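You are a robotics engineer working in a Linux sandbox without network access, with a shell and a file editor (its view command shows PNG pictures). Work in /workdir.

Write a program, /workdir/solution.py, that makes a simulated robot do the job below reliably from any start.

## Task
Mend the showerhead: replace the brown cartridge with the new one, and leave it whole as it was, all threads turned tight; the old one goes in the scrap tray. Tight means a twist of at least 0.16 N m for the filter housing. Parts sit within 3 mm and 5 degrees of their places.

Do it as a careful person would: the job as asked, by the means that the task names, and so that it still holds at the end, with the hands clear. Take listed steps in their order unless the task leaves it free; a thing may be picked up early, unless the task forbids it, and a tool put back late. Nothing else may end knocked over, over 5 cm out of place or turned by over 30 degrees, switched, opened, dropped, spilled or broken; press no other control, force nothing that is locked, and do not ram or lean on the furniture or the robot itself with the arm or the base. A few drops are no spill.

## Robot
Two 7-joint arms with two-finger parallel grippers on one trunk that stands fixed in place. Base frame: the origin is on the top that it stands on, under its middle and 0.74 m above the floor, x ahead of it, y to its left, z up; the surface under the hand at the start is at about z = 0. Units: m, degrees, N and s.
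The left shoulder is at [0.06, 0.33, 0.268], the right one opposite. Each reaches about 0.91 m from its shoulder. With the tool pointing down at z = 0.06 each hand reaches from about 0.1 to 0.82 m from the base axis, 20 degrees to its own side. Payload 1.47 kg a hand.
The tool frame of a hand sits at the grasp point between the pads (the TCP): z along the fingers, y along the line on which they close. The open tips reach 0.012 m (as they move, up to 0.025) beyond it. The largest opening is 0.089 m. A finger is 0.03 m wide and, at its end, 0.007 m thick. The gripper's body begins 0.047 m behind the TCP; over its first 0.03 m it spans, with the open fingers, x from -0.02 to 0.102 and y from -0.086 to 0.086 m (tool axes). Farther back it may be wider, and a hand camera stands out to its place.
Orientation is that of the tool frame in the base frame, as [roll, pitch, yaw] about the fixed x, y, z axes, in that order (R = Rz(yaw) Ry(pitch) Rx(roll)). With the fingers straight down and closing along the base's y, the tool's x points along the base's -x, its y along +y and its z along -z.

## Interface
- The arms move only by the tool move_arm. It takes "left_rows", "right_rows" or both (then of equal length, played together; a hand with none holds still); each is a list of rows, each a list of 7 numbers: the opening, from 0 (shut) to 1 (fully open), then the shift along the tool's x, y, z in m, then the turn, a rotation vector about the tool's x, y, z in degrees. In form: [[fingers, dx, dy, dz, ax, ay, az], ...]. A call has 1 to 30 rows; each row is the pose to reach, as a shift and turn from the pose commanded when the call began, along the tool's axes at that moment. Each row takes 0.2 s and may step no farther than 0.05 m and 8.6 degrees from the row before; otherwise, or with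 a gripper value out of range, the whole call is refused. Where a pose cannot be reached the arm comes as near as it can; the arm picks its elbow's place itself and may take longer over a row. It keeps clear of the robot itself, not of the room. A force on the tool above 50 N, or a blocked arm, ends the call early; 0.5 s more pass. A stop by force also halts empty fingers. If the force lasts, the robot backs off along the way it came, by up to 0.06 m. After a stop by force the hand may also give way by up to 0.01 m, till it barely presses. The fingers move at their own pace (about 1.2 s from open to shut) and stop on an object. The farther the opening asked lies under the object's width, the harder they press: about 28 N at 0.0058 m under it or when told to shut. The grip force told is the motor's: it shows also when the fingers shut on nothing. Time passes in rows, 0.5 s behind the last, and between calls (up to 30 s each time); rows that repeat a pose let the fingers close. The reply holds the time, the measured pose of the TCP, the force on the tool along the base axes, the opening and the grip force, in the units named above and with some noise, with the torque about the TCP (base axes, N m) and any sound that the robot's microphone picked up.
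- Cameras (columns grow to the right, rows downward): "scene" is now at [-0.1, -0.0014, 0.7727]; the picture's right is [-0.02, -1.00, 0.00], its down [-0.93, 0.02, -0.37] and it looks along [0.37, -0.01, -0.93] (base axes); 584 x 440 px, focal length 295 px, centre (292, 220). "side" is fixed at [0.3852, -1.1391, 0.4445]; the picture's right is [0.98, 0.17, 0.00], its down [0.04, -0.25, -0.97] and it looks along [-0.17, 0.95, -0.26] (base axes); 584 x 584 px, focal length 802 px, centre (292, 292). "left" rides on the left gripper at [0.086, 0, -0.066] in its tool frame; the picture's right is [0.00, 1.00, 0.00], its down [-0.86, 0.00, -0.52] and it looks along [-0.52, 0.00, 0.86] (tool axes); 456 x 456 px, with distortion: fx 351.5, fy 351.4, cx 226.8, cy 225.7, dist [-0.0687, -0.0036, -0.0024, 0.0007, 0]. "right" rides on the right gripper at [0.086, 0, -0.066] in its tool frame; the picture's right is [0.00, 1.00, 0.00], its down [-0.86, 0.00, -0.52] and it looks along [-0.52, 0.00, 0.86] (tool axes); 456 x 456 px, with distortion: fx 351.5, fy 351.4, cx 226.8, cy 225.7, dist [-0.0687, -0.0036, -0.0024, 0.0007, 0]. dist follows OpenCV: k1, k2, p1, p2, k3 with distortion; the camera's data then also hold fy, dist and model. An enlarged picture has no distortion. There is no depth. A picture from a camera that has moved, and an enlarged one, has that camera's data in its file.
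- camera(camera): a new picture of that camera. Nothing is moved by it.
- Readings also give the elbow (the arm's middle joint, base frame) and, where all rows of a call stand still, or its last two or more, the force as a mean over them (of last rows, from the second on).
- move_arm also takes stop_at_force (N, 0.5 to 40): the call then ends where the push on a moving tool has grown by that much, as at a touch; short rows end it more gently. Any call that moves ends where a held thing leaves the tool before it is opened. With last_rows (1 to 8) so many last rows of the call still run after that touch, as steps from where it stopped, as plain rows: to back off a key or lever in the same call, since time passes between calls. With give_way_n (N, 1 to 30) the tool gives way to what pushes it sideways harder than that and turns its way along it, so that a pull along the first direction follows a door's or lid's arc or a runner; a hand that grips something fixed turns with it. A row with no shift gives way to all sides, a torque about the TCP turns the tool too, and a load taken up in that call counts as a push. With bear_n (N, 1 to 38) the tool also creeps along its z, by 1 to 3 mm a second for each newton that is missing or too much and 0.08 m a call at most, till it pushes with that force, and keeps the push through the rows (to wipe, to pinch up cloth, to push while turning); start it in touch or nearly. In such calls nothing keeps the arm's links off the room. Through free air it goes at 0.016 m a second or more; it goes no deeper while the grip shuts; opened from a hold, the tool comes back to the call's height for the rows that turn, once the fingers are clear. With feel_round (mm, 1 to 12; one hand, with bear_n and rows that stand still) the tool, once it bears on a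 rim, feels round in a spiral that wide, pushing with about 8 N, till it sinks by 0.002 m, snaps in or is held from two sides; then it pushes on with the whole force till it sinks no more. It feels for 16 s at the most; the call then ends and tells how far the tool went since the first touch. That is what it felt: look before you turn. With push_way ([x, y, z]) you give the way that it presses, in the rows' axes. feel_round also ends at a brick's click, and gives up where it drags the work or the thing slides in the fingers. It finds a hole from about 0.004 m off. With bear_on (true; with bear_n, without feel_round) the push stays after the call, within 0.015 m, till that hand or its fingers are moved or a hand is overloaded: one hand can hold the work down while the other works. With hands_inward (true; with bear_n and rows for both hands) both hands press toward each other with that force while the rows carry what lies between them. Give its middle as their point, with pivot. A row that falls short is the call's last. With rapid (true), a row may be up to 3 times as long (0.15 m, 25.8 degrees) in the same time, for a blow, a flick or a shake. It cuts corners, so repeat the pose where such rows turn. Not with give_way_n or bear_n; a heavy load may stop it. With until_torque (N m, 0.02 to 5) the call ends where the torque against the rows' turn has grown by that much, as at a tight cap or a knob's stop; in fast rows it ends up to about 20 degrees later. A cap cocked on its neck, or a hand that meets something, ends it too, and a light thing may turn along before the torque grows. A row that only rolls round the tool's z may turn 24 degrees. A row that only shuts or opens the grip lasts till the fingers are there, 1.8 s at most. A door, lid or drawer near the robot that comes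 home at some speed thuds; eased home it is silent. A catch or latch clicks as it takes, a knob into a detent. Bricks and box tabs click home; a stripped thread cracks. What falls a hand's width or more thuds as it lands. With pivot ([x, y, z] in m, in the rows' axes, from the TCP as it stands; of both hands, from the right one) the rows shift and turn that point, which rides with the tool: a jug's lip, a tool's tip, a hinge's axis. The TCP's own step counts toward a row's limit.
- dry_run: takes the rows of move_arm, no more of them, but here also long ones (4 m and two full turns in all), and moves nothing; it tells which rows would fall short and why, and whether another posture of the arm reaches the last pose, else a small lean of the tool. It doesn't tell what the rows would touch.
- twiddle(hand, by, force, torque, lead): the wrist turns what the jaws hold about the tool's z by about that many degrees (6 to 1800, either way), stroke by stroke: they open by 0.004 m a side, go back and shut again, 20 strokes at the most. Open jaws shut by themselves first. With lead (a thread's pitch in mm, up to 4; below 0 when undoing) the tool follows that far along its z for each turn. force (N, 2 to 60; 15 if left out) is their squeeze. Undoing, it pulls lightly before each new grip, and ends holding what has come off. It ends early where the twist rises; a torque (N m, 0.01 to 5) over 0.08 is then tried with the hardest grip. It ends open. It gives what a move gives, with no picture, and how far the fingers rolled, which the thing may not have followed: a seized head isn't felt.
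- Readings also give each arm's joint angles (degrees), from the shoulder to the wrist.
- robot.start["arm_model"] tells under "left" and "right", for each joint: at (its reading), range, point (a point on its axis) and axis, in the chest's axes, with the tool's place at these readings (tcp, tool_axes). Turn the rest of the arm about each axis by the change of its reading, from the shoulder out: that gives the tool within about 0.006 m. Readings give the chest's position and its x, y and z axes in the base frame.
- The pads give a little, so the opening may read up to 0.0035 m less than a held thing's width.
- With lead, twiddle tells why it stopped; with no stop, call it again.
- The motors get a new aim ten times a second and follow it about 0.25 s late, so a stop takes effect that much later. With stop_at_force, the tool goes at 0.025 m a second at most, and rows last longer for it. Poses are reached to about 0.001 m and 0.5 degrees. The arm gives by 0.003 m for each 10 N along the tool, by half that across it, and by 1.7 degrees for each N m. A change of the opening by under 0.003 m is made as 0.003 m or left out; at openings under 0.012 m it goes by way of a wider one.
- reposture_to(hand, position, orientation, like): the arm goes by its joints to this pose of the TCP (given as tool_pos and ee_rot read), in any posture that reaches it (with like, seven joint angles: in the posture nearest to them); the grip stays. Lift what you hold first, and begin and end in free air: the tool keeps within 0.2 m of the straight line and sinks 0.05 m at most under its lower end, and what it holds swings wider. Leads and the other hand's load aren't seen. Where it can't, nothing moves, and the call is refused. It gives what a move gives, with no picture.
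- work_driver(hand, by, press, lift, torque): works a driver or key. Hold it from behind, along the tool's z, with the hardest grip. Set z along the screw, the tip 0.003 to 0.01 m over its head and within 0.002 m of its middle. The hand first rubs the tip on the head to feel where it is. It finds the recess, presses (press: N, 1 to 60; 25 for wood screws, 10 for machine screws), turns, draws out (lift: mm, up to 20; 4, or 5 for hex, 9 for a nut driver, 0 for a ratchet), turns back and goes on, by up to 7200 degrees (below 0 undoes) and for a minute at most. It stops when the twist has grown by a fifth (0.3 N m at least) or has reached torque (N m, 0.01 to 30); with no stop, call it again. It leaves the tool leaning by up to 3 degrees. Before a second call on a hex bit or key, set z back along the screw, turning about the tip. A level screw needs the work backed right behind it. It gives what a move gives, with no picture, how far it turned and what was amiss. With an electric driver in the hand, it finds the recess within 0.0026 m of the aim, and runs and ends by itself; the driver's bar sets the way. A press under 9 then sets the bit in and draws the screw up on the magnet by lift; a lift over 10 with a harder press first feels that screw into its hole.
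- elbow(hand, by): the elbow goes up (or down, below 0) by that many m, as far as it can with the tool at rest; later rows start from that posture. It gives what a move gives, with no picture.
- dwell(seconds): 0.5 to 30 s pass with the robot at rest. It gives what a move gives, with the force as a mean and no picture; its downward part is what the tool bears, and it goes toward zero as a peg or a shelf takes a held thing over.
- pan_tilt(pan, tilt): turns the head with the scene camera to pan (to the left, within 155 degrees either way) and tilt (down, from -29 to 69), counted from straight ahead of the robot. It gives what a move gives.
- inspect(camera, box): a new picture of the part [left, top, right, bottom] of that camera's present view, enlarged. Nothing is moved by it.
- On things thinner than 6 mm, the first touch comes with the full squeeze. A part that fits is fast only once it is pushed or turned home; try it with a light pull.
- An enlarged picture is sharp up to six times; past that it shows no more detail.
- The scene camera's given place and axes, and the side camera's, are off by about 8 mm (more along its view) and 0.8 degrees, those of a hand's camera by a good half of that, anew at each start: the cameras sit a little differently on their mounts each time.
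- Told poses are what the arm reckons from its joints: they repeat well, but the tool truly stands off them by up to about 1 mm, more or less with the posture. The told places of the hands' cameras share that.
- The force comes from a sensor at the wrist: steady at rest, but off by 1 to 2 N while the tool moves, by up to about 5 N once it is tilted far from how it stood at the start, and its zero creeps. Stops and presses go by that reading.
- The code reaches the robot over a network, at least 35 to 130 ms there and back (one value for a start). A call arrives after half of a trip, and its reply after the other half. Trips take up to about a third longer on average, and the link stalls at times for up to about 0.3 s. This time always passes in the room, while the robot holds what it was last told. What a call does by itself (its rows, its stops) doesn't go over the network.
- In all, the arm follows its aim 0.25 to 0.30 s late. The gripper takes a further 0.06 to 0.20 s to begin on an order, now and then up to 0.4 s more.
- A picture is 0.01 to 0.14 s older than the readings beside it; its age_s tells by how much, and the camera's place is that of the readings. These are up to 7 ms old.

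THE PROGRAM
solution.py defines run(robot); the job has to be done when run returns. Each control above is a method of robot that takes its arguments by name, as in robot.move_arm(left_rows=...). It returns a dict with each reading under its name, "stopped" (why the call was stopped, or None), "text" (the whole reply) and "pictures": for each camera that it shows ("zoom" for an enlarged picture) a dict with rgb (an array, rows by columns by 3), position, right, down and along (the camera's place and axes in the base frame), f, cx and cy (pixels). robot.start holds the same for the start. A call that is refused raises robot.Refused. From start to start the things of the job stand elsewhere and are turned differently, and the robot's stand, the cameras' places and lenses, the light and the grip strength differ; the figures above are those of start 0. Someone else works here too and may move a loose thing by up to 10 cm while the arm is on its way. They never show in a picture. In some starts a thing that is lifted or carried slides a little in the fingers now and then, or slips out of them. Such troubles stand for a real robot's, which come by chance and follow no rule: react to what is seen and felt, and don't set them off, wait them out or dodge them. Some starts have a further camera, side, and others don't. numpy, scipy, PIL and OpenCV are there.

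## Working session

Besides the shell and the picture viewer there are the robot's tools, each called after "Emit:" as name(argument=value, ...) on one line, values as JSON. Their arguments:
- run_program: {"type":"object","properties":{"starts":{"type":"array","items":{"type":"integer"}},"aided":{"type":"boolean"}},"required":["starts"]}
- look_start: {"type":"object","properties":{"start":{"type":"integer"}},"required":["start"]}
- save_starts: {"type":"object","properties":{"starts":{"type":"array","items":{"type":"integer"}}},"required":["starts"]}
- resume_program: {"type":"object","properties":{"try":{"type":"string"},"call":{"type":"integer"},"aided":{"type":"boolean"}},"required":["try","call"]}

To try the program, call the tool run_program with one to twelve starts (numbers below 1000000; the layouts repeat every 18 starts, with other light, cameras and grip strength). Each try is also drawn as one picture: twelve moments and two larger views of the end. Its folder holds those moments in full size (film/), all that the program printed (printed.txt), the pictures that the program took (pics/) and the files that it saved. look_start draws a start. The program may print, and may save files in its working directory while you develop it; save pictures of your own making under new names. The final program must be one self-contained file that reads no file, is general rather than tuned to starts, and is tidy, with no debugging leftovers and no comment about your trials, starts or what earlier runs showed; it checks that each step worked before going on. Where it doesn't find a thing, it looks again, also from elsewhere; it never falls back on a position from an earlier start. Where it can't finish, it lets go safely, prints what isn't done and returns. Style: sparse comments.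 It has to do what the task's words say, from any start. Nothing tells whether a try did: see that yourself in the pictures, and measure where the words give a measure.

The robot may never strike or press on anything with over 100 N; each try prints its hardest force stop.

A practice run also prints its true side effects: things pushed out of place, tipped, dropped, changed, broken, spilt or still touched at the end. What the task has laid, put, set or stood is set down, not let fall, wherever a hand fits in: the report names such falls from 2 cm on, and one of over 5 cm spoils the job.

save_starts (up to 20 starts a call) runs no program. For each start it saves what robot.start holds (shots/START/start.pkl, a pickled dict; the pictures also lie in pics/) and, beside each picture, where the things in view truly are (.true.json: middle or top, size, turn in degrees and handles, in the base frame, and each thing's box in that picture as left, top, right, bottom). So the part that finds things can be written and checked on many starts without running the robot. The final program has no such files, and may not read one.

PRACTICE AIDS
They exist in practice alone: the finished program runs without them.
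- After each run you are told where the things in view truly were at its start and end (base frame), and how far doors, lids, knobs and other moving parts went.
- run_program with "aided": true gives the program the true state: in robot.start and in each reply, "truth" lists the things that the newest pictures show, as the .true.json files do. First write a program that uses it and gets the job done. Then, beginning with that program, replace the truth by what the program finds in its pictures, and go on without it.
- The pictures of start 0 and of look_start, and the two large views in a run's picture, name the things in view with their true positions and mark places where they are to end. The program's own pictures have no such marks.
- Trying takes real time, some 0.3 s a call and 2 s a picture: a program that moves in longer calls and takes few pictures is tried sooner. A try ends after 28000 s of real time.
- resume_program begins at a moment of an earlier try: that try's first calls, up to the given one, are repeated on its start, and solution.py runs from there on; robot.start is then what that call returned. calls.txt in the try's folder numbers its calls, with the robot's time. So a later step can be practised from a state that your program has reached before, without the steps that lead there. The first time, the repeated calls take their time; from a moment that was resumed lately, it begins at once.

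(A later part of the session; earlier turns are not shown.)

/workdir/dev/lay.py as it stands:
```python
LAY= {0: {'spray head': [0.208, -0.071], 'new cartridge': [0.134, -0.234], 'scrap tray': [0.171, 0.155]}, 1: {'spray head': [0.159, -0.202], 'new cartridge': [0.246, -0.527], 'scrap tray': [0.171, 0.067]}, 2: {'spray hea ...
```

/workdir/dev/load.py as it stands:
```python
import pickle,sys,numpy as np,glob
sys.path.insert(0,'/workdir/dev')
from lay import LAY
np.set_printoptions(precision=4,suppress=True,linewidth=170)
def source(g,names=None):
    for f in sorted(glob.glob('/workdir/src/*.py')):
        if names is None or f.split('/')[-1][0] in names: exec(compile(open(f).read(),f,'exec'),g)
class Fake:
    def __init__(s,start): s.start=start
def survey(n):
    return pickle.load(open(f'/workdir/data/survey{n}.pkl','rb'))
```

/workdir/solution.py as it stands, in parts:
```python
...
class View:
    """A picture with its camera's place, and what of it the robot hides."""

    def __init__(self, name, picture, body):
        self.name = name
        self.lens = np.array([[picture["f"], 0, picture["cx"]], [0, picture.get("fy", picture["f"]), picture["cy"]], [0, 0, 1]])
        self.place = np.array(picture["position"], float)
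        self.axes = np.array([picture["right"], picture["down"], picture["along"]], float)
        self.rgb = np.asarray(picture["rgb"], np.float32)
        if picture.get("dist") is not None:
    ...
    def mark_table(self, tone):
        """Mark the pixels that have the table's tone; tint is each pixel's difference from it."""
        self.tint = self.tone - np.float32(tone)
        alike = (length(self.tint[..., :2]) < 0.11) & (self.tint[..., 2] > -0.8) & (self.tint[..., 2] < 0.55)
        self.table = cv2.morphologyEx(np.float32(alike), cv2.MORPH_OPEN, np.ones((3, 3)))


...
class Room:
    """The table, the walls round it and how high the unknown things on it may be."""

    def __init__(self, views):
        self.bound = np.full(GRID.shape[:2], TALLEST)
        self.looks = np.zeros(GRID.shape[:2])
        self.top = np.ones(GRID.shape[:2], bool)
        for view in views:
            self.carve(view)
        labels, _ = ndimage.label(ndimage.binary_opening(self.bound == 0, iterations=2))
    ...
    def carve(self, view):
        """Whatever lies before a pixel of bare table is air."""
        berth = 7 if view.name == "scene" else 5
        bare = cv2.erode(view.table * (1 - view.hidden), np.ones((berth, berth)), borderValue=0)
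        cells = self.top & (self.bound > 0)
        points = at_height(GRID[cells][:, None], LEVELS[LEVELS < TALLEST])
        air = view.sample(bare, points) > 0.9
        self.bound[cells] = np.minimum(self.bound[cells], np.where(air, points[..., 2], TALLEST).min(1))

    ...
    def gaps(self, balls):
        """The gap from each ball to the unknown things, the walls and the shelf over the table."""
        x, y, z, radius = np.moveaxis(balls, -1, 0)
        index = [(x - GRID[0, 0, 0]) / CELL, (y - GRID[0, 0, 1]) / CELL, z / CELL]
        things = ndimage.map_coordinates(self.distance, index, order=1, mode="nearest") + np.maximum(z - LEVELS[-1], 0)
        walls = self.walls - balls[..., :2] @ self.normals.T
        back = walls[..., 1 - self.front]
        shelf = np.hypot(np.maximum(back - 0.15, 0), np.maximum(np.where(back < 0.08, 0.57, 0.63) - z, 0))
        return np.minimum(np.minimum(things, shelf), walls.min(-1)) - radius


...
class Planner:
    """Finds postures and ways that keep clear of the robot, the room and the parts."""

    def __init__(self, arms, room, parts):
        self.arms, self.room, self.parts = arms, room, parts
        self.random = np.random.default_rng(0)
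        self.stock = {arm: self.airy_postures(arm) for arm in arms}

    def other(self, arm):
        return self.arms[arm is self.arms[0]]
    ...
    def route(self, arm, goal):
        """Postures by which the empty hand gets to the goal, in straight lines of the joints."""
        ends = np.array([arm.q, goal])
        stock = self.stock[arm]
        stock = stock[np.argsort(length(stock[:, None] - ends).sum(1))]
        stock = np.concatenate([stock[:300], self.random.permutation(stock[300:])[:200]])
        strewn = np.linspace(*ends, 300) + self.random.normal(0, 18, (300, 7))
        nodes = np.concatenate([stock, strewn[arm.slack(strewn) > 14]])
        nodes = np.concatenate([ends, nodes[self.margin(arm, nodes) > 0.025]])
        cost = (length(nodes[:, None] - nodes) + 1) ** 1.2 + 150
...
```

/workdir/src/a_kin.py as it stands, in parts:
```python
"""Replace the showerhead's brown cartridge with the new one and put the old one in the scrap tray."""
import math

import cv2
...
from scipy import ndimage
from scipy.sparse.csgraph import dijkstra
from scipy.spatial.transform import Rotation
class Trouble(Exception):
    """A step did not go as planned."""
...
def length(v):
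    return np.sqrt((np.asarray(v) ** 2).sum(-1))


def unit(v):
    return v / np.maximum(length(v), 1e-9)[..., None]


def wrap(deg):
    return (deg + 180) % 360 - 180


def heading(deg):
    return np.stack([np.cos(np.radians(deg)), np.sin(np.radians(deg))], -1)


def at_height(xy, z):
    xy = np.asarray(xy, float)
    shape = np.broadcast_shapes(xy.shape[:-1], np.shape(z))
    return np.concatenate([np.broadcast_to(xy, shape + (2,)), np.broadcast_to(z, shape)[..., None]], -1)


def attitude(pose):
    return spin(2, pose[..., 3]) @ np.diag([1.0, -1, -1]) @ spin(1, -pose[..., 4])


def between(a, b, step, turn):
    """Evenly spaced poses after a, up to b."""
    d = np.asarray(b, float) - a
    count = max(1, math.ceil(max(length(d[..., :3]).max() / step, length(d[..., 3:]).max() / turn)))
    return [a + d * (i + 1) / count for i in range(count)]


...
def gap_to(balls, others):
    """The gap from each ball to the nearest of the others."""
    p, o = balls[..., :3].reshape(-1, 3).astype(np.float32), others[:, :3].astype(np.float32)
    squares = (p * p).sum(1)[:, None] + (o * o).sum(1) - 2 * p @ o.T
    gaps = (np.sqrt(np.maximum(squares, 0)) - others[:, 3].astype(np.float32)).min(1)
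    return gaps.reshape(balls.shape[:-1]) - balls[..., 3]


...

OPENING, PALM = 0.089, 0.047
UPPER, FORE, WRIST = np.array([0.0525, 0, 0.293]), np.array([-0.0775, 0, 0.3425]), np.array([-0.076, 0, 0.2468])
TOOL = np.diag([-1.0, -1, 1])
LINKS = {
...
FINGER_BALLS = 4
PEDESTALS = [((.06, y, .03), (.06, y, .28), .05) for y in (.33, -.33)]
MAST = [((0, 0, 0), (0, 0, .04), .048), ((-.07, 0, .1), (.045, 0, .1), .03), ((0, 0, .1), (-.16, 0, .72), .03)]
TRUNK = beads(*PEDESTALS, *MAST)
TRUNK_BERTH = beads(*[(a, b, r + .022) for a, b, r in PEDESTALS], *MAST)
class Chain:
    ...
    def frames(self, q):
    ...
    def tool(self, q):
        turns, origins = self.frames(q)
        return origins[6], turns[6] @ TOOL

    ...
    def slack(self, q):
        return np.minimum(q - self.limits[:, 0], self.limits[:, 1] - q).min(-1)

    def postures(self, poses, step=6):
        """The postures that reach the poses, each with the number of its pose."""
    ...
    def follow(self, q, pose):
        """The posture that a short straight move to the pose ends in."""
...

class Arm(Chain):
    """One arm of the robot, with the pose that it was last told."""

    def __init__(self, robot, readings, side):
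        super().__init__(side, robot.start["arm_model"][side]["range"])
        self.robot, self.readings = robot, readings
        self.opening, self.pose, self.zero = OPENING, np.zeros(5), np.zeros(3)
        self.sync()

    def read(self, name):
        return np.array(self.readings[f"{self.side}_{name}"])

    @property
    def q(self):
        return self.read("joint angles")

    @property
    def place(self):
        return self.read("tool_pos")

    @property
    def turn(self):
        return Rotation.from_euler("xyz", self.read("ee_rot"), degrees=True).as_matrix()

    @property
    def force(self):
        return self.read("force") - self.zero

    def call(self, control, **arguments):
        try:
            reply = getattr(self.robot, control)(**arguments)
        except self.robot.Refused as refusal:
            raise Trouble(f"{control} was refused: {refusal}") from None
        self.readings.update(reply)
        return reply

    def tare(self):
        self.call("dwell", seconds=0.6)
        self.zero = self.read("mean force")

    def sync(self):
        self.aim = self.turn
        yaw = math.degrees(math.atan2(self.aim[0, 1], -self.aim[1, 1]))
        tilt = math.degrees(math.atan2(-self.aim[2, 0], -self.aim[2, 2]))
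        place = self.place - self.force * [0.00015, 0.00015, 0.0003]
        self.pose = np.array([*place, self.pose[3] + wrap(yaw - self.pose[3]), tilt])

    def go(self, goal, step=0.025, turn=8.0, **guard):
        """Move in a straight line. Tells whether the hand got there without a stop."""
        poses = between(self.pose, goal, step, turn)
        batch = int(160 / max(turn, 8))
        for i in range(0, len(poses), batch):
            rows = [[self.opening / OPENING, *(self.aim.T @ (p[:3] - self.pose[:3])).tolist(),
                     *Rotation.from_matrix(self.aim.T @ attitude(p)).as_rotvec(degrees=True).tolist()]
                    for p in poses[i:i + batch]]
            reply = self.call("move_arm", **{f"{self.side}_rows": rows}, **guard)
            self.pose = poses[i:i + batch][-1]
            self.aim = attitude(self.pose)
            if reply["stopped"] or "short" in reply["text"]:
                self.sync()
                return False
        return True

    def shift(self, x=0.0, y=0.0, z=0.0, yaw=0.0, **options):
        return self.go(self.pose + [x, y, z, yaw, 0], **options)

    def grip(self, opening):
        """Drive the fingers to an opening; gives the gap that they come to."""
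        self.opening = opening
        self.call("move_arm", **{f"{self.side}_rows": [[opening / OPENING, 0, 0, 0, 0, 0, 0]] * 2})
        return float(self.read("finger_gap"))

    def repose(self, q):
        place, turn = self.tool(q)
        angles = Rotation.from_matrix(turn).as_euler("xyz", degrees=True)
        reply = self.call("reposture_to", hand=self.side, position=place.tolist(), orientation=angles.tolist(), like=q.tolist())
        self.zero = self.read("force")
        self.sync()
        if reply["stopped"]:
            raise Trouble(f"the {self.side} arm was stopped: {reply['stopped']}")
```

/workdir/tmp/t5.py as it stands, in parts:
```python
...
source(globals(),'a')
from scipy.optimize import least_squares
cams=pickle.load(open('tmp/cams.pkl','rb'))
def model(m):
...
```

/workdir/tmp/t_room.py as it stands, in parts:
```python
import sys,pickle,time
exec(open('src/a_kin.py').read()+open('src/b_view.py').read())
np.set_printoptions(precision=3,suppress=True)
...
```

View /workdir/tmp/t.png

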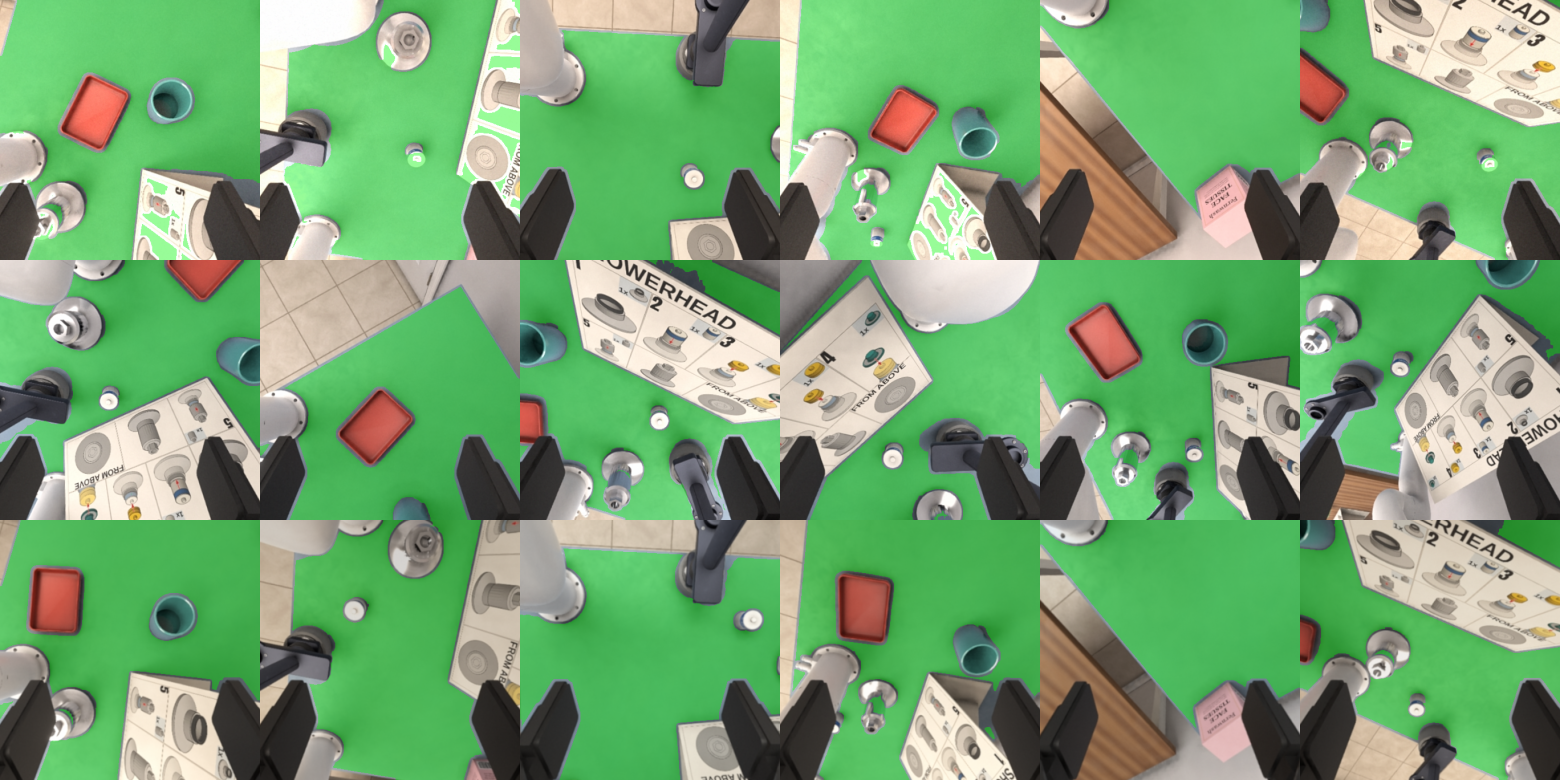

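```bash
cd /workdir && cp -r src tmp/src_old && python - <<'E'
s=open('src/a_kin.py').read()
s=s.replace("import math\n","import copy\nimport itertools\nimport math\n").replace("from scipy.sparse","from scipy.optimize import least_squares\nfrom scipy.sparse")
s=s.replace('''def attitude(pose):''','''def patch(centre, reach, step):
    steps = np.arange(-round(reach / step), round(reach / step) + 1) * step
    return np.stack(np.meshgrid(steps, steps, indexing="ij"), -1) + centre


def pose_at(place, z, yaw, tilt=0.0, back=0.0):
    """The pose over a place, drawn back toward the camera's side."""
    x, y = np.moveaxis(place + back * heading(yaw), -1, 0)
    return np.stack(np.broadcast_arrays(x, y, z, yaw, tilt), -1)


def attitude(pose):''')
i=s.index('class Arm(Chain)')
s=s[:i]+'''class Arm(Chain):
    """One arm of the robot, with the pose that it was last told."""

    def __init__(self, robot, readings, side):
        super().__init__(side, robot.start["arm_model"][side]["range"])
        self.robot, self.readings = robot, readings
        self.opening, self.pose, self.held = OPENING, np.zeros(5), None
        self.tare()

    def read(self, name):
        return np.array(self.readings[f"{self.side}_{name}"])

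    @property
    def q(self):
        return self.read("joint angles")

    @property
    def place(self):
        return self.read("tool_pos")

    @property
    def turn(self):
        return Rotation.from_euler("xyz", self.read("ee_rot"), degrees=True).as_matrix()

    @property
    def force(self):
        return self.read("force") - self.zero

    @property
    def body(self):
        return np.concatenate([self.balls(self.q), self.held.balls(self.pose) if self.held else np.zeros((0, 4))])

    def call(self, control, **arguments):
        try:
            reply = getattr(self.robot, control)(**arguments)
        except self.robot.Refused as refusal:
            raise Trouble(f"{control} was refused: {refusal}") from None
        self.readings.update(reply)
        return reply

    def tare(self):
        """Take the present force and pose as those of a hand in free air."""
        self.zero = self.read("force")
        self.sync()

    def sync(self):
        self.aim = self.turn
        yaw = math.degrees(math.atan2(self.aim[0, 1], -self.aim[1, 1]))
        tilt = math.degrees(math.atan2(-self.aim[2, 0], -self.aim[2, 2]))
        place = self.place - self.force * GIVE
        self.pose = np.array([*place, self.pose[3] + wrap(yaw - self.pose[3]), tilt])

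    def go(self, goal, step=0.025, turn=8.0, **guard):
        """Move in a straight line. Tells whether the hand got there without a stop."""
        poses = between(self.pose, goal, step, turn)
        batch = int(160 / max(turn, 8))
        for i in range(0, len(poses), batch):
            rows = [[self.opening / OPENING, *(self.aim.T @ (p[:3] - self.pose[:3])).tolist(),
                     *Rotation.from_matrix(self.aim.T @ attitude(p)).as_rotvec(degrees=True).tolist()]
                    for p in poses[i:i + batch]]
            reply = self.call("move_arm", **{f"{self.side}_rows": rows}, **guard)
            self.pose = poses[i:i + batch][-1]
            self.aim = attitude(self.pose)
            if reply["stopped"] or "short" in reply["text"]:
                self.sync()
                return False
        return True

    def shift(self, x=0.0, y=0.0, z=0.0, yaw=0.0, **options):
        return self.go(self.pose + [x, y, z, yaw, 0], **options)

    def level(self, z, **options):
        return self.shift(z=z - self.pose[2], **options)

    def reach(self, goal, **options):
        """Move through free air and take out what error is left."""
        goal = goal + [0, 0, 0, 360 * round((self.pose[3] - goal[3]) / 360), 0]
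        for _ in range(3):
            if not self.go(goal, **options):
                raise Trouble(f"the {self.side} hand was stopped on its way")
            self.tare()
            if length(self.place - goal[:3]) < 0.0005:
                return

    def bear(self, force, lowest):
        """Press down with a force, giving way sideways. Tells whether it was met above the lowest height."""
        for _ in range(20):
            missing = force - self.force[2]
            if abs(missing) < 0.8 + 0.08 * force:
                return True
            if missing > 0 and self.place[2] < lowest:
                break
            sink = np.clip(0.9 * GIVE[2] * missing, -0.003, 0.003)
            self.shift(*0.6 * GIVE[:2] * self.force[:2], -max(sink, 0.002) if self.force[2] < 1 else -sink)
        return False

    def land(self, z, force):
        """Come down gently on something near the height z; gives the height at which it bears the force."""
        if self.level(min(z + 0.014, self.pose[2]), step=0.005, stop_at_force=5):
            self.level(z - 0.004, step=0.0015, stop_at_force=3)
        return self.place[2] if self.bear(force, z - 0.006) else -1.0

    def grip(self, opening):
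        """Drive the fingers to an opening; gives the gap that they come to."""
        self.opening = opening
        self.call("move_arm", **{f"{self.side}_rows": [[opening / OPENING, 0, 0, 0, 0, 0, 0]] * 2})
        return float(self.read("finger_gap"))

    def repose(self, q):
        place, turn = self.tool(q)
        angles = Rotation.from_matrix(turn).as_euler("xyz", degrees=True)
        reply = self.call("reposture_to", hand=self.side, position=place.tolist(), orientation=angles.tolist(), like=q.tolist())
        self.tare()
        if reply["stopped"]:
            raise Trouble(f"the {self.side} arm was stopped: {reply['stopped']}")
'''
s=s.replace("OPENING, PALM = 0.089, 0.047\n","OPENING, PALM = 0.089, 0.047\nGIVE = np.array([0.00015, 0.00015, 0.0003])\n")
open('src/a_kin.py','w').write(s)
E
cat > src/b_view.py <<'E'


# ---------------------------------------------------------------- seeing

class View:
    """A picture with its camera's place, and what of it the robot hides."""

    def __init__(self, name, picture):
        self.name = name
        self.lens = np.array([[picture["f"], 0, picture["cx"]], [0, picture.get("fy", picture["f"]), picture["cy"]], [0, 0, 1]])
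        self.place = np.array(picture["position"], float)
        self.axes = np.array([picture["right"], picture["down"], picture["along"]], float)
        self.rgb = np.asarray(picture["rgb"], np.float32)
        if picture.get("dist") is not None:
            self.rgb = cv2.undistort(self.rgb, self.lens, np.array(picture["dist"], float))
        logs = np.log(cv2.GaussianBlur(self.rgb, (0, 0), 1.2) + 6)
        red, green, blue = np.moveaxis(logs, -1, 0)
        self.tone = np.dstack([blue - red, 2 * green - red - blue, logs.mean(-1)])
        self.hidden = np.zeros(red.shape, np.float32)
        self.tint = self.table = None

    def project(self, points):
        p = (points - self.place) @ (self.lens @ self.axes).T
        depth = p[..., 2]
        return np.where(depth[..., None] > 0.02, p[..., :2] / np.maximum(depth, 0.02)[..., None], -1e4), depth

    def sample(self, image, points, outside=0.0):
        pixels = self.project(points)[0].reshape(-1, 2).astype(np.float32)
        padded = np.resize(pixels, (len(pixels) // 1000 + 1, 1000, 2))
        values = cv2.remap(image, padded, None, cv2.INTER_LINEAR, borderValue=(outside,) * 4)
        return values.reshape(-1, *image.shape[2:])[:len(pixels)].reshape(points.shape[:-1] + image.shape[2:])

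    def hide(self, balls):
        for (u, v), depth, radius in zip(*self.project(balls[:, :3]), balls[:, 3]):
            if depth > 0.07:
                cv2.circle(self.hidden, (int(u), int(v)), int(self.lens[0, 0] * radius / depth), 1, -1)

    def shows(self, points):
        return self.sample(self.hidden, points, 1.0) < 0.5

    def tones(self, cells):
        points = at_height(cells, 0)
        return self.sample(self.tone, points)[self.shows(points)]

    def mark_table(self, tone):
        """Mark the pixels that have the table's tone; tint is each pixel's difference from it."""
        self.tint = self.tone - np.float32(tone)
        glare = np.clip((cv2.GaussianBlur(self.rgb[..., 0], (0, 0), 1.2) - 220) / 20, 0, 1)
        self.tint[..., 0] -= glare * np.maximum(self.tint[..., 0] + 0.28, 0)
        alike = (length(self.tint[..., :2]) < 0.11) & (self.tint[..., 2] > -0.8) & (self.tint[..., 2] < 0.55)
        self.table = cv2.morphologyEx(np.float32(alike), cv2.MORPH_OPEN, np.ones((3, 3)))


FINGER_EDGES = np.concatenate([np.linspace(a, b, count) * [1, side, 1] for side in (1, -1) for a, b, count in (
    ((.01, .0445, .0114), (-.01, .0445, .0114), 8), ((-.0148, .0445, .0074), (-.0148, .0445, -.007), 10),
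    ((.0151, .047, .0107), (.0151, .05, .0107), 4), ((.0151, .0516, .0087), (.0151, .0516, .003), 5))])


class Mount:
    """How a hand's camera truly sits, found from the outline of the open fingers in its pictures."""

    def __init__(self, arm):
        self.arm, self.masks, self.error = arm, [], np.zeros(6)

    @staticmethod
    def seated(view, error):
        view = copy.copy(view)
        view.place = view.place + 0.0045 * error[:3] @ view.axes
        view.axes = Rotation.from_rotvec(0.45 * error[3:], degrees=True).as_matrix() @ view.axes
        return view

    def correct(self, view):
        light = view.rgb.max(-1)
        blobs = ndimage.label(light < 0.6 * np.median(light))[0]
        corners = np.concatenate([blobs[-30:, 5:20], blobs[-30:, -20:-5]])
        fingers = np.isin(blobs, corners[corners > 0])
        view.hidden = cv2.dilate(np.float32(fingers), np.ones((7, 7)))
        if self.arm.read("finger_gap") > OPENING - 0.0007 and len(self.masks) < 8:
            self.masks.append(fingers)
            inside = np.mean(self.masks, 0) > 0.7
            away = ndimage.distance_transform_edt(~inside) - ndimage.distance_transform_edt(inside)
            away = ndimage.gaussian_filter(away - 0.5 * np.sign(away), 1)
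            edges = self.arm.place + FINGER_EDGES @ self.arm.turn.T

            def misfit(error, noise):
                pixels = self.seated(view, error).project(edges)[0]
                return np.concatenate([ndimage.map_coordinates(away, pixels.T[::-1], order=1, mode="nearest") / noise, error])

            self.error = np.zeros(6)
            for noise in (5, 0.7):
                self.error = least_squares(misfit, self.error, args=(noise,), loss="cauchy", f_scale=2.5).x
        return self.seated(view, self.error)


CELL, TALLEST = 0.01, 0.28
GRID = patch([0, 0], 1.1, CELL)
LEVELS = np.arange(0, 0.42, CELL)


def lookup(field, places):
    return ndimage.map_coordinates(field, np.moveaxis((places - GRID[0, 0]) / CELL, -1, 0), order=1, mode="nearest")


class Room:
    """The table, the walls round it and how high the unknown things on it may be."""

    def __init__(self, views):
        self.bound = np.full(GRID.shape[:2], TALLEST)
        self.top = length(GRID) < 1.1
        for view in views:
            self.carve(view)
        labels, _ = ndimage.label(ndimage.binary_opening(self.bound == 0, iterations=2))
        sizes = np.bincount(labels.ravel())
        centre, size, angle = cv2.minAreaRect(np.float32(GRID[(labels > 0) & (sizes[labels] > 0.05 * sizes[1:].max())]))
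        if size[0] < size[1]:
            size, angle = size[::-1], angle + 90
        self.normals = heading(angle + np.array([90, 270, 0, 180]))
        self.edges = self.normals @ centre + np.repeat(size[::-1], 2) / 2 + CELL
        beyond = GRID @ self.normals.T - self.edges
        self.top = (beyond < 0).all(-1)
        # The floor, unlike the wall, is strongly tinted; it lies beyond the open one of the long edges.
        tints = []
        for edge in (0, 1):
            strip = at_height(GRID[(abs(beyond[..., edge] - 0.1) < 0.05) & (beyond[..., 2:] < -0.2).all(-1)], 0)
            seen = np.concatenate([length(v.sample(v.tint, strip)[v.shows(strip), :2]) for v in views])
            tints.append(np.median(seen) if len(seen) else 0)
        self.front = int(np.argmax(tints))
        self.walls = self.edges + [0, 0, 0.04, 0.04]
        self.walls[self.front] += 0.4
        self.apron = (beyond[..., self.front] > -0.03) & (beyond[..., 2:] < 0).all(-1)
        self.clear([(x, y, radius + 0.025) for (x, y, _), _, radius in PEDESTALS + MAST[:2]])

    def carve(self, view):
        """Whatever lies before a pixel of bare table is air."""
        berth = 11 if view.name == "scene" else 7
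        bare = cv2.erode(view.table * (1 - view.hidden), np.ones((berth, berth)), borderValue=0)
        cells = self.top & (self.bound > 0)
        points = at_height(GRID[cells][:, None], LEVELS[LEVELS < TALLEST])
        air = view.sample(bare, points) > 0.9
        self.bound[cells] = np.minimum(self.bound[cells], np.where(air, points[..., 2], TALLEST).min(1))

    def clear(self, circles=()):
        """Leave known things (x, y, radius) out of the map, and work out the distances to the rest."""
        for x, y, radius in circles:
            self.bound[length(GRID - [x, y]) < radius + 0.02] = 0
        height = np.where(self.apron, 0, np.where(self.top, self.bound, TALLEST))
        height[~ndimage.binary_opening(height > 0, np.ones((2, 2)))] = 0
        self.height = ndimage.grey_closing(height, 3)
        self.distance = ndimage.distance_transform_edt(LEVELS >= self.height[..., None] - 1e-6, CELL) - CELL / 2
        self.space = ndimage.distance_transform_edt(self.top & (self.height == 0), CELL)

    def gaps(self, balls):
        """The gap from each ball to the unknown things, the walls and the shelf over the table."""
        x, y, z, radius = np.moveaxis(balls, -1, 0)
        index = [(x - GRID[0, 0, 0]) / CELL, (y - GRID[0, 0, 1]) / CELL, z / CELL]
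        things = ndimage.map_coordinates(self.distance, index, order=1, mode="nearest") + np.maximum(z - LEVELS[-1], 0)
        walls = self.walls - balls[..., :2] @ self.normals.T
        back = walls[..., 1 - self.front]
        shelf = np.hypot(np.maximum(back - 0.15, 0), np.maximum(np.where(back < 0.08, 0.57, 0.63) - z, 0))
        return np.minimum(np.minimum(things, shelf), walls.min(-1)) - radius
E
cat > src/c_parts.py <<'E'


# ---------------------------------------------------------------- the parts

PALE, GREEN, BROWN, RED = (-2, 0, 1), (0, 1.5, 0), (-0.6, 0.8, 0), (-0.3, -0.8, 0)


class Part:
    """An upright round part. Its paint weighs a pixel's tint so that the part stands out from the table."""

    def __init__(self, name, paint, radius, rims, height, hold=0.0, width=0.0, seat=0.0, squeeze=0.0):
        self.name, self.paint, self.radius, self.rims, self.height = name, np.float32(paint), radius, rims, height
        self.hold, self.width, self.seat, self.squeeze = hold, width, seat, squeeze
        self.spot, self.base = None, None

    @property
    def place(self):
        return self.base.place if self.base else self.spot

    @property
    def foot(self):
        return self.seat if self.base else 0.0

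    def contrast(self, view, places, width, count):
        """For each place: the step in paint across the outline at points round it, the paint outside, what shows."""
        out = heading(np.arange(count) * 360 / count)
        away = unit(places - view.place[:2]) @ out.T
        z = np.where(away < 0, *self.rims)
        inner, outer = (at_height(places[..., None, :] + out * (self.radius + d), z) for d in (-width, width))
        paint = view.tint @ self.paint
        within, without = view.sample(paint, inner), view.sample(paint, outer)
        return within - without, without, view.shows(inner) & view.shows(outer), away

    def match(self, view, places):
        """How well the part would fit at each place, from 0 to 1, and the share of it that would show."""
        step, without, shown, _ = self.contrast(view, places, 0.005, 24)
        fits = np.clip(step * 3, 0, 1) * np.clip(1.6 - 3 * without, 0, 1) * shown
        return fits.sum(-1) / np.maximum(shown.sum(-1), 10), shown.mean(-1)

    def measure(self, view, place):
        """The exact place near a rough one."""
        pixel = length(at_height(place, self.rims[1]) - view.place) / view.lens[0, 0]
        for reach, step, width in ((0.007, 0.001, 2.5 * pixel), (0.0018, 0.0002, pixel)):
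            places = patch(place, reach, step)
            edge, _, shown, _ = self.contrast(view, places, width, 72)
            score = (np.sqrt(np.clip(edge, 0, 0.6)) * shown.all((0, 1))).sum(-1)
            place = places[np.unravel_index(score.argmax(), score.shape)]
        return place


class Head(Part):
    """The spray head, told by the rim of its disc; what stands on it hides the far side."""

    def contrast(self, view, places, width, count):
        step, without, shown, away = super().contrast(view, places, width, count)
        return step, without, shown & (away < 0.7), away


class Tray(Part):
    def match(self, view, places):
        spread = patch([0, 0], 0.075, 0.015)
        points = at_height(places[..., None, :] + spread[length(spread) < 0.08], 0.015)
        shown = view.shows(points)
        red = np.clip(view.sample(view.tint @ self.paint, points) * 3 - 1.2, 0, 1) * shown
        return 1.15 * red.sum(-1) / np.maximum(shown.sum(-1), 45), shown.mean(-1)

    def measure(self, view, place):
        places = patch(place, 0.04, 0.005)
        fit = self.match(view, places)[0]
        return places[fit > 0.93 * fit.max()].mean(0)


class Grasp:
    """How a part sits in a hand: the TCP's height over its foot, the hand's tilt and how far it is drawn back."""

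    def __init__(self, part, hold, tilt=0.0, back=0.0):
        self.part, self.hold, self.tilt, self.back = part, hold, tilt, back

    def pose(self, place, foot, yaw):
        return pose_at(place, foot + self.hold, yaw, self.tilt, self.back)

    def place(self, pose):
        return pose[..., :2] - self.back * heading(pose[..., 3])

    def balls(self, pose):
        heights = np.arange(0.012, min(self.part.height, self.hold + 0.01), 0.02)
        radii = np.where(heights < 0.02, self.part.radius, self.part.width / 2)
        centres = at_height(self.place(pose)[..., None, :], pose[..., 2:3] - self.hold + heights)
        return np.concatenate([centres, np.broadcast_to(radii[:, None], centres.shape[:-1] + (1,))], -1)
E
cat > src/d_plan.py <<'E'


# ---------------------------------------------------------------- planning

HOVER = 0.19
YAWS = np.arange(0, 360, 12.0)
FORK_TILT, PULL_TILT = 45.0, 15.0
FORK_PATH = ((0.09, 0.16), (0.05, 0.078), (0.014, 0.0425))


class Ways:
    """Straight moves of one arm, traced from many postures at once. Those that meet something drop out."""

    def __init__(self, planner, arm, q, pose, ease):
        self.planner, self.arm = planner, arm
        self.trail, self.stops, self.ease = q[:, None], pose[:, None], ease

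    def __len__(self):
        return len(self.ease)

    def __getitem__(self, index):
        ways = copy.copy(self)
        ways.trail, ways.stops, ways.ease = self.trail[index], self.stops[index], self.ease[index]
        return ways

    @property
    def pose(self):
        return self.stops[:, -1]

    @property
    def yaw(self):
        return self.stops[:, -1, 3]

    @property
    def cost(self):
        moves = 1.5 * length(self.trail[:, 0] - self.arm.q) + length(np.diff(self.trail, axis=1)).sum(1)
        return moves / 500 - 60 * np.minimum(self.ease, 0.03)

    def best(self, count=1):
        """The cheapest ways, leaving out those that are much alike."""
        order = np.argsort(self.cost)
        kinds = np.column_stack([self.trail[order, 0] // 30, self.stops[order, 0, 3] // 6])
        return self[order[np.sort(np.unique(kinds, axis=0, return_index=True)[1])[:count]]]

    def to(self, goal, at=(), held=None):
        """Trace on to the goal poses; the parts at the given places are meant to be met."""
        if not len(self):
            return self
        ways = self[np.arange(len(self))]
        q, steps = ways.trail[:, -1].copy(), []
        for pose in between(ways.pose, goal, 0.025, 12):
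            live = np.flatnonzero(ways.ease > 0)
            if len(live):
                moved = self.arm.follow(q[live], pose[live])
                ease = self.planner.ease(self.arm, moved, at, held.balls(pose[live]) if held else None)
                smooth = (abs(moved - q[live]).max(-1) < 22) & (length(self.arm.tool(moved)[0] - pose[live, :3]) < 0.001)
                q[live], ways.ease[live] = moved, np.where(smooth, np.minimum(ways.ease[live], ease), -1)
            steps.append(q.copy())
        ways.trail = np.concatenate([ways.trail, np.stack(steps, 1)], 1)
        ways.stops = np.concatenate([ways.stops, goal[:, None]], 1)
        return ways[ways.ease > 0]

    def level(self, z, at=(), held=None):
        return self.to(self.pose * [1, 1, 0, 1, 1] + [0, 0, z, 0, 0], at, held)


def cheapest(options):
    return min((ways.best() for ways in options if ways), key=lambda way: way.cost[0], default=None)


class Planner:
    """Finds postures and ways that keep clear of the robot, the room and the parts."""

    def __init__(self, arms, room, parts):
        self.arms, self.room, self.parts = arms, room, parts
        self.random = np.random.default_rng(0)
        self.stock = {arm: self.airy_postures(arm) for arm in arms}

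    def other(self, arm):
        return self.arms[arm is self.arms[0]]

    def airy_postures(self, arm):
        way, reach, z, yaw, tilt = self.random.uniform([-180, 0.2, 0.22, 0, -35], [180, 0.6, 0.42, 360, 25], (4000, 5)).T
        poses = np.column_stack([arm.shoulder[:2] + heading(way) * reach[:, None], z, yaw, tilt])
        q = arm.postures(poses, 24)[0]
        q = self.random.permutation(q[(arm.slack(q) > 18) & (arm.frames(q)[1][3][:, 2] > 0.3)])[:12000]
        return q[self.margin(arm, q) > 0.01][:2500]

    def posts(self, without=()):
        """The parts that stand about, as (place, radius, top)."""
        posts = [(part.place, part.radius, part.foot + part.height) for part in self.parts if part.place is not None]
        return [post for post in posts if all(length(post[0] - place) > 0.02 for place in without)]

    def space(self, places, without=()):
        """How far the bare table reaches round each place."""
        fixed = [(end[:2], radius + 0.015, 0) for end, _, radius in PEDESTALS + MAST[:2] + [((0.045, 0), None, 0.03)]]
        return np.min([lookup(self.room.space, places)] +
                      [length(places - place) - radius for place, radius, _ in self.posts(without) + fixed], 0)

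    def margin(self, arm, q, at=(), load=None):
        """By how much the postures are clearer than they need be, the other arm's moving links aside."""
        balls = arm.balls(q)
        moving, far, near = (balls[..., links, :] for links in (arm.link >= 2, arm.link >= 5, arm.link <= 2))
        own = length(far[..., None, :3] - near[..., None, :, :3]) - far[..., None, 3] - near[..., None, :, 3]
        gaps = [own.min(-1) - 0.018, gap_to(moving, TRUNK_BERTH) - 0.008,
                4 * (moving[..., :-FINGER_BALLS, 2] - moving[..., :-FINGER_BALLS, 3] - 0.008),
                self.room.gaps(balls[..., arm.link == 1, :]) + 0.01,
                length(moving[..., :3] - self.other(arm).shoulder - [0, 0, 0.04]) - moving[..., 3] - 0.085]
        if load is not None:
            gaps.append(gap_to(load, TRUNK) - 0.015)
            moving = np.concatenate([moving, load], -2)
        gaps.append(self.room.gaps(moving) - 0.01)
        for place, radius, top in self.posts(at):
            aside, above = length(moving[..., :2] - place) - radius, moving[..., 2] - top
            gaps.append(np.hypot(np.maximum(aside, 0), np.maximum(above, 0)) - moving[..., 3] - 0.006)
        return np.concatenate(gaps, -1).min(-1)

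    def ease(self, arm, q, at=(), load=None):
        return np.minimum(self.margin(arm, q, at, load), 0.002 * (arm.slack(q) - 12))

    def clearance(self, arm, q):
        return np.minimum(self.margin(arm, q), gap_to(arm.balls(q), self.other(arm).body).min(-1) - 0.022)

    def starts(self, arm, poses, at=()):
        q, index = arm.postures(poses, 12)
        ways = Ways(self, arm, q, poses[index], self.ease(arm, q, at) if len(q) else np.zeros(0))
        return ways[ways.ease > 0]

    def here(self, arm):
        return Ways(self, arm, arm.q[None], arm.pose[None], np.ones(1))

    def carry(self, ways, held, goal, foot, clear):
        """From the grasp on: lift the part's foot over the height clear, take it to the goal, set it down and leave."""
        if not ways:
            return None
        source = held.place(ways.pose[0])
        ends = np.unique(self.starts(ways.arm, held.pose(goal, foot, YAWS[::2]), [goal]).yaw)
        across = (goal - source)[::-1] * [-1, 1]
        found = None
        for rise, bend in itertools.product((0, 0.05, 0.1), (0, 0.3, -0.3, 0.6, -0.6)) if len(ends) else ():
            if not bend:
                lifted = ways.level(clear + rise + held.hold, [source], held).best(60)
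            index, end = np.nonzero(abs(wrap(ends - lifted.yaw[:, None])) < 150)
            trial = lifted[index]
            over = held.pose(goal, clear + rise, trial.yaw + wrap(ends[end] - trial.yaw))
            trial = trial.to((trial.pose + over) / 2 + [*bend * across, 0, 0, 0], [source, goal], held)
            if trial:
                trial = trial.to(held.pose(goal, clear + rise, 2 * trial.yaw - trial.stops[:, -2, 3]), [source, goal], held)
            found = cheapest([found, trial.best(30).level(foot + held.hold, [goal], held).level(HOVER, [goal])])
            if found and found.ease[0] > 0.7 * min(ways.ease.max(), 0.012):
                break
        return found

    def stroke(self, ways, place, span):
        """Down round the housing, a turn to the left by the span, and up again."""
        ways = ways.to(pose_at(place, 0.084, ways.yaw), [place])
        return ways.to(ways.pose + [0, 0, 0, span, 0], [place]).level(HOVER, [place])

    def fork(self, ways, place):
        """Down at a slant, so that the fingers lie on the disc on both sides of the collar."""
        for back, z in FORK_PATH[1:]:
            ways = ways.to(pose_at(place, z, ways.yaw, FORK_TILT, back), [place])
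        return ways

    def pull(self, ways, held, place):
        return ways.to(held.pose(place, held.part.seat, ways.yaw), [place])

    @staticmethod
    def pair(forks, pulls):
        """The best of the ways to hold down and to pull that face each other and leave the arms apart."""
        i, j = np.nonzero(abs(wrap(forks.yaw[:, None] - pulls.yaw - 180)) < 15)
        order = np.argsort(forks.cost[i] + pulls.cost[j])[:500]
        forks, pulls = forks[i[order]], pulls[j[order]]
        hands = (forks.arm.link[:, None] == 6) & (pulls.arm.link == 6)
        for first, second in itertools.product((0, -1), repeat=2) if forks else ():
            a, b = forks.arm.balls(forks.trail[:, first])[:, :, None], pulls.arm.balls(pulls.trail[:, second])[:, None]
            gaps = np.where(hands, 1, length(a[..., :3] - b[..., :3]) - a[..., 3] - b[..., 3]).min((1, 2))
            forks.ease = np.minimum(forks.ease, gaps - 0.022)
        if forks and forks.ease.max() > 0:
            forks.ease = pulls.ease = np.minimum(forks.ease, pulls.ease)
            best = [np.argmin(np.where(forks.ease > 0, forks.cost + pulls.cost, np.inf))]
            return forks[best], pulls[best]
        return None

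    def pincer(self, held, place):
        """Ways for one hand to hold the head down while the other pulls the cartridge."""
        back, z = FORK_PATH[0]
        pairs = []
        for holder, puller in itertools.permutations(self.arms):
            forks = self.fork(self.starts(holder, pose_at(place, z, YAWS, FORK_TILT, back), [place]), place)
            if forks:
                pulls = self.pull(self.starts(puller, held.pose(place, HOVER - held.hold, YAWS), [place]), held, place)
                pairs.append(pulls and self.pair(forks.best(150), pulls.best(150)))
        return min(filter(None, pairs), key=lambda pair: pair[0].cost[0] + pair[1].cost[0], default=None)

    def route(self, arm, goal):
        """Postures by which the empty hand gets to the goal, in straight lines of the joints."""
        ends = np.array([arm.q, goal])
        stock = self.stock[arm]
        stock = stock[np.argsort(length(stock[:, None] - ends).sum(1))]
        stock = np.concatenate([stock[:300], self.random.permutation(stock[300:])[:200]])
        strewn = np.concatenate([np.linspace(*ends, 300), np.repeat(ends, 100, 0)]) + self.random.normal(0, 16, (500, 7))
        nodes = np.concatenate([stock, strewn[arm.slack(strewn) > 14]])
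        nodes = np.concatenate([ends, nodes[self.clearance(arm, nodes) > 0.02]])
        cost = (length(nodes[:, None] - nodes) + 1) ** 1.2 + 150
        least, sound = self.clearance(arm, ends) - 0.003, set()
        for _ in range(700):
            before = dijkstra(cost, indices=1, return_predecessors=True)[1]
            if before[0] < 0:
                break
            way = [0]
            while way[-1] != 1:
                way.append(before[way[-1]])
            for leg in zip(way, way[1:]):
                if leg not in sound:
                    a, b = nodes[list(leg)]
                    q = np.linspace(a, b, 2 + int(abs(b - a).max() / 3))
                    needed = np.minimum((least + 0.0002 * length(q[:, None] - ends)).min(1), 0.015)
                    if (self.clearance(arm, q) < needed).any():
                        cost[leg] = cost[leg[::-1]] = 0
                        break
                    sound.add(leg)
            else:
                return nodes[way]
        return None

    def travel(self, arm, goal):
        way = self.route(arm, goal)
        if way is None:
            return False
        for a, b in zip(way, way[1:]):
            for q in np.linspace(a, b, 2 + int(abs(b - a).max() / 35))[1:]:
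                arm.repose(q)
        return True

    def make_way(self, arm, postures, berth=0.05):
        """Take the other arm out of the space that this one needs in the postures."""
        other = self.other(arm)
        needed = arm.balls(postures[np.linspace(0, len(postures) - 1, 10).astype(int)]).reshape(-1, 4)
        if gap_to(other.body, needed).min() > berth:
            return
        stock = self.random.permutation(self.stock[other])[:700]
        stock = stock[self.clearance(other, stock) > 0.02]
        gaps = np.concatenate([gap_to(other.balls(some), needed).min(-1) for some in np.array_split(stock, 4)])
        order = np.argsort(length(stock - other.q) - 3000 * np.minimum(gaps, berth + 0.06))
        if not any(gaps[i] > 0.025 and self.travel(other, stock[i]) for i in order[:5]):
            raise Trouble(f"the {other.side} arm could not make way")

    def begin(self, way):
        """Bring a hand to the start of a way."""
        arm, start = way.arm, way.trail[0, 0]
        self.make_way(arm, way.trail[0])
        if length(start - arm.q) > 12 and not self.travel(arm, start):
            self.make_way(arm, np.concatenate([np.linspace(arm.q, start, len(way.trail[0])), way.trail[0]]), 0.1)
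            if not self.travel(arm, start):
                raise Trouble(f"the {arm.side} arm found no route")
        arm.reach(way.stops[0, 0])
E
cat > dev/fake.py <<'E'
from load import *
import time
def world(g,n):
    G=type('G',(),g); st,log=survey(n); rd=dict(st); robot=Fake(st)
    arms=[g['Arm'](robot,rd,s) for s in('left','right')]; M={a.side:g['Mount'](a) for a in arms}
    View,GRID=g['View'],g['GRID']
    for s in M: M[s].correct(View(s,st['pictures'][s]))
    V=[]
    for c,p,r in log[:-1]:
        rd.update(r); v=View(c,p)
        if c in M: v=M[c].correct(v)
        v.hide(np.vstack([g['TRUNK']]+[a.body[a.link<6] if a.side==c else a.body for a in arms])); V.append(v)
    near=GRID[(abs(GRID[...,0]-0.1)<0.12)&(abs(GRID[...,1])<0.3)]
    tone=np.median(np.concatenate([v.tones(near) for v in V[:5]]),0)
    for v in V[:5]: v.mark_table(tone)
    room=g['Room'](V[:5])
    for v in V[5:]: v.mark_table(np.median(v.tones(GRID[room.space>0.02]),0)); room.carve(v)
    room.clear()
    for a in arms: a.tare()
    return st,rd,arms,room,V
def parts(g):
    Part,Head,Tray=g['Part'],g['Head'],g['Tray']
    head=Head("spray head",g['PALE'],0.055,(0.01,0.01),0.024,0.099,0.0575)
    housing=Part("housing",g['PALE'],0.029,(0.066,0.066),0.087,0.055,0.0575,0.044); housing.base=head
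    old=Part("brown",g['BROWN'],0.021,(0.048,0.048),0.054,0.056,0.041,0.024); old.base=head
    new=Part("new cartridge",g['PALE'],0.021,(0,0.048),0.054,0.056,0.041,0.024)
    tray=Tray("scrap tray",g['RED'],0.09,(0,0),0.022)
    return head,housing,old,new,tray
E
cat > tmp/t9.py <<'E'
import sys; sys.path.insert(0,'dev')
from fake import *
source(globals(),'abcd')
for n in map(int,sys.argv[1:]):
    st,rd,arms,room,V=world(globals(),n); head,housing,old,new,tray=P=parts(globals())
    for p in(head,new,tray): p.spot=np.array(LAY[n][p.name])
    room.clear([(*p.spot,p.radius) for p in(head,new,tray)])
    t0=time.time(); pl=Planner(arms,room,list(P)); held=Grasp(old,0.0605,15,0.006); t1=time.time()
    pr=pl.pincer(held,head.spot); t2=time.time(); o='%2d stock %s %.1f | pincer %s %.1f |'%(n,[len(s) for s in pl.stock.values()],t1-t0,pr and '%s %3.0f e%.3f'%(pr[0].arm.side[0],pr[0].yaw[0],pr[0].ease[0]),t2-t1)
    for span in(150,120,90,60,40):
        w=cheapest([pl.stroke(pl.starts(a,pose_at(head.spot,HOVER,YAWS),[head.spot]),head.spot,span) for a in arms])
        if w: o+=' span %d %s e%.3f %.1f |'%(span,w.arm.side[0],w.ease[0],time.time()-t2); break
    for a in arms:
        t3=time.time(); g=Grasp(new,0.056); w=pl.carry(pl.starts(a,pose_at(new.spot,HOVER,YAWS)).level(0.056,[new.spot]),g,head.spot,0.024,0.07)
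        o+=' new %s %s %.1f'%(a.side[0],w and 'e%.3f'%w.ease[0],time.time()-t3)
    o+=' tray '+' '.join('%.3f'%max([0,*pl.starts(a,held.pose(tray.spot,0.004,YAWS),[tray.spot]).ease]) for a in arms)
    o+=' m0 '+' '.join('%.3f'%pl.margin(a,np.array(st[a.side+'_joint angles'])) for a in arms)
    print(o,flush=True)
E
export OMP_NUM_THREADS=1 OPENBLAS_NUM_THREADS=1; (python tmp/t9.py 0 1 2 3 4 5 6 7 8 > tmp/o1.txt 2>&1 &  python tmp/t9.py 9 10 11 12 13 14 15 16 17 > tmp/o2.txt 2>&1; wait); cat tmp/o1.txt tmp/o2.txt
```

```text
 0 stock [2500, 2500] 1.3 | pincer l 204 e0.016 0.5 | span 150 l e0.055 0.7 | new l None 0.0 new r None 0.0 tray 0.051 0.066 m0 0.005 0.057
 1 stock [1053, 2500] 1.2 | pincer l  96 e0.001 0.2 | span 150 l e0.001 0.2 | new l None 0.0 new r e0.011 0.7 tray 0.047 0.078 m0 -0.029 0.080
 2 stock [2500, 1184] 1.1 | pincer None 0.2 | new l e0.002 1.3 new r e0.008 1.2 tray 0.038 0.000 m0 0.081 0.056
 3 stock [1253, 2500] 1.2 | pincer r  24 e0.028 0.5 | span 150 l e0.005 0.2 | new l None 0.0 new r e0.007 1.8 tray 0.050 0.060 m0 -0.007 0.051
 4 stock [2500, 1388] 1.2 | pincer None 0.2 | span 120 r e0.005 0.2 | new l None 0.9 new r e0.017 0.5 tray 0.045 0.000 m0 0.021 0.030
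 5 stock [2500, 575] 1.2 | pincer l   0 e0.008 0.4 | span 90 r e0.002 0.3 | new l e0.002 1.8 new r e0.007 1.2 tray 0.053 0.043 m0 0.078 -0.040
 6 stock [2500, 2500] 1.2 | pincer l  36 e0.027 0.5 | span 150 l e0.038 0.5 | new l None 0.0 new r None 0.0 tray 0.045 0.075 m0 -0.028 0.002
 7 stock [2500, 2500] 1.1 | pincer r  48 e0.012 0.6 | span 120 l e0.006 0.8 | new l e0.006 0.2 new r e0.025 0.3 tray 0.031 0.021 m0 0.085 0.080
 8 stock [2500, 492] 1.1 | pincer l 204 e0.010 0.3 | span 150 l e0.001 0.2 | new l None 0.1 new r None 0.1 tray 0.051 0.044 m0 0.081 -0.036
 9 stock [2500, 2500] 1.3 | pincer r  24 e0.025 0.6 | span 150 l e0.013 0.8 | new l None 1.6 new r e0.025 0.4 tray 0.028 0.017 m0 0.081 0.043
10 stock [2500, 1383] 1.3 | pincer l  60 e0.003 0.3 | span 120 r e0.004 0.2 | new l None 2.6 new r e0.015 0.3 tray 0.039 0.000 m0 0.042 0.060
11 stock [2500, 2500] 1.3 | pincer l 300 e0.024 0.5 | span 150 l e0.018 0.8 | new l e0.016 0.3 new r e0.005 1.4 tray 0.043 0.066 m0 0.059 0.008
12 stock [2500, 1176] 1.3 | pincer l 204 e0.010 0.3 | span 150 r e0.004 0.2 | new l e0.013 0.2 new r e0.016 0.3 tray 0.045 0.000 m0 -0.007 0.002
13 stock [1562, 2500] 1.3 | pincer None 0.2 | new l None 0.0 new r e0.005 0.8 tray 0.075 0.048 m0 0.012 0.080
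14 stock [2500, 1286] 1.3 | pincer l  72 e0.001 0.3 | span 120 r e0.004 0.2 | new l None 2.2 new r e0.015 0.3 tray 0.052 0.000 m0 0.026 0.040
15 stock [2500, 996] 1.3 | pincer r 252 e0.000 0.2 | span 120 r e0.005 0.3 | new l None 3.3 new r e0.014 0.3 tray 0.053 0.000 m0 0.007 -0.019
16 stock [2500, 1430] 1.1 | pincer r 240 e0.024 0.5 | span 150 r e0.033 0.3 | new l e0.007 4.4 new r e0.025 0.4 tray 0.047 0.000 m0 -0.007 0.037
17 stock [2500, 1225] 1.3 | pincer r 180 e0.019 0.5 | span 150 r e0.023 0.2 | new l e0.012 0.5 new r e0.034 0.4 tray 0.030 0.045 m0 0.078 -0.029
```

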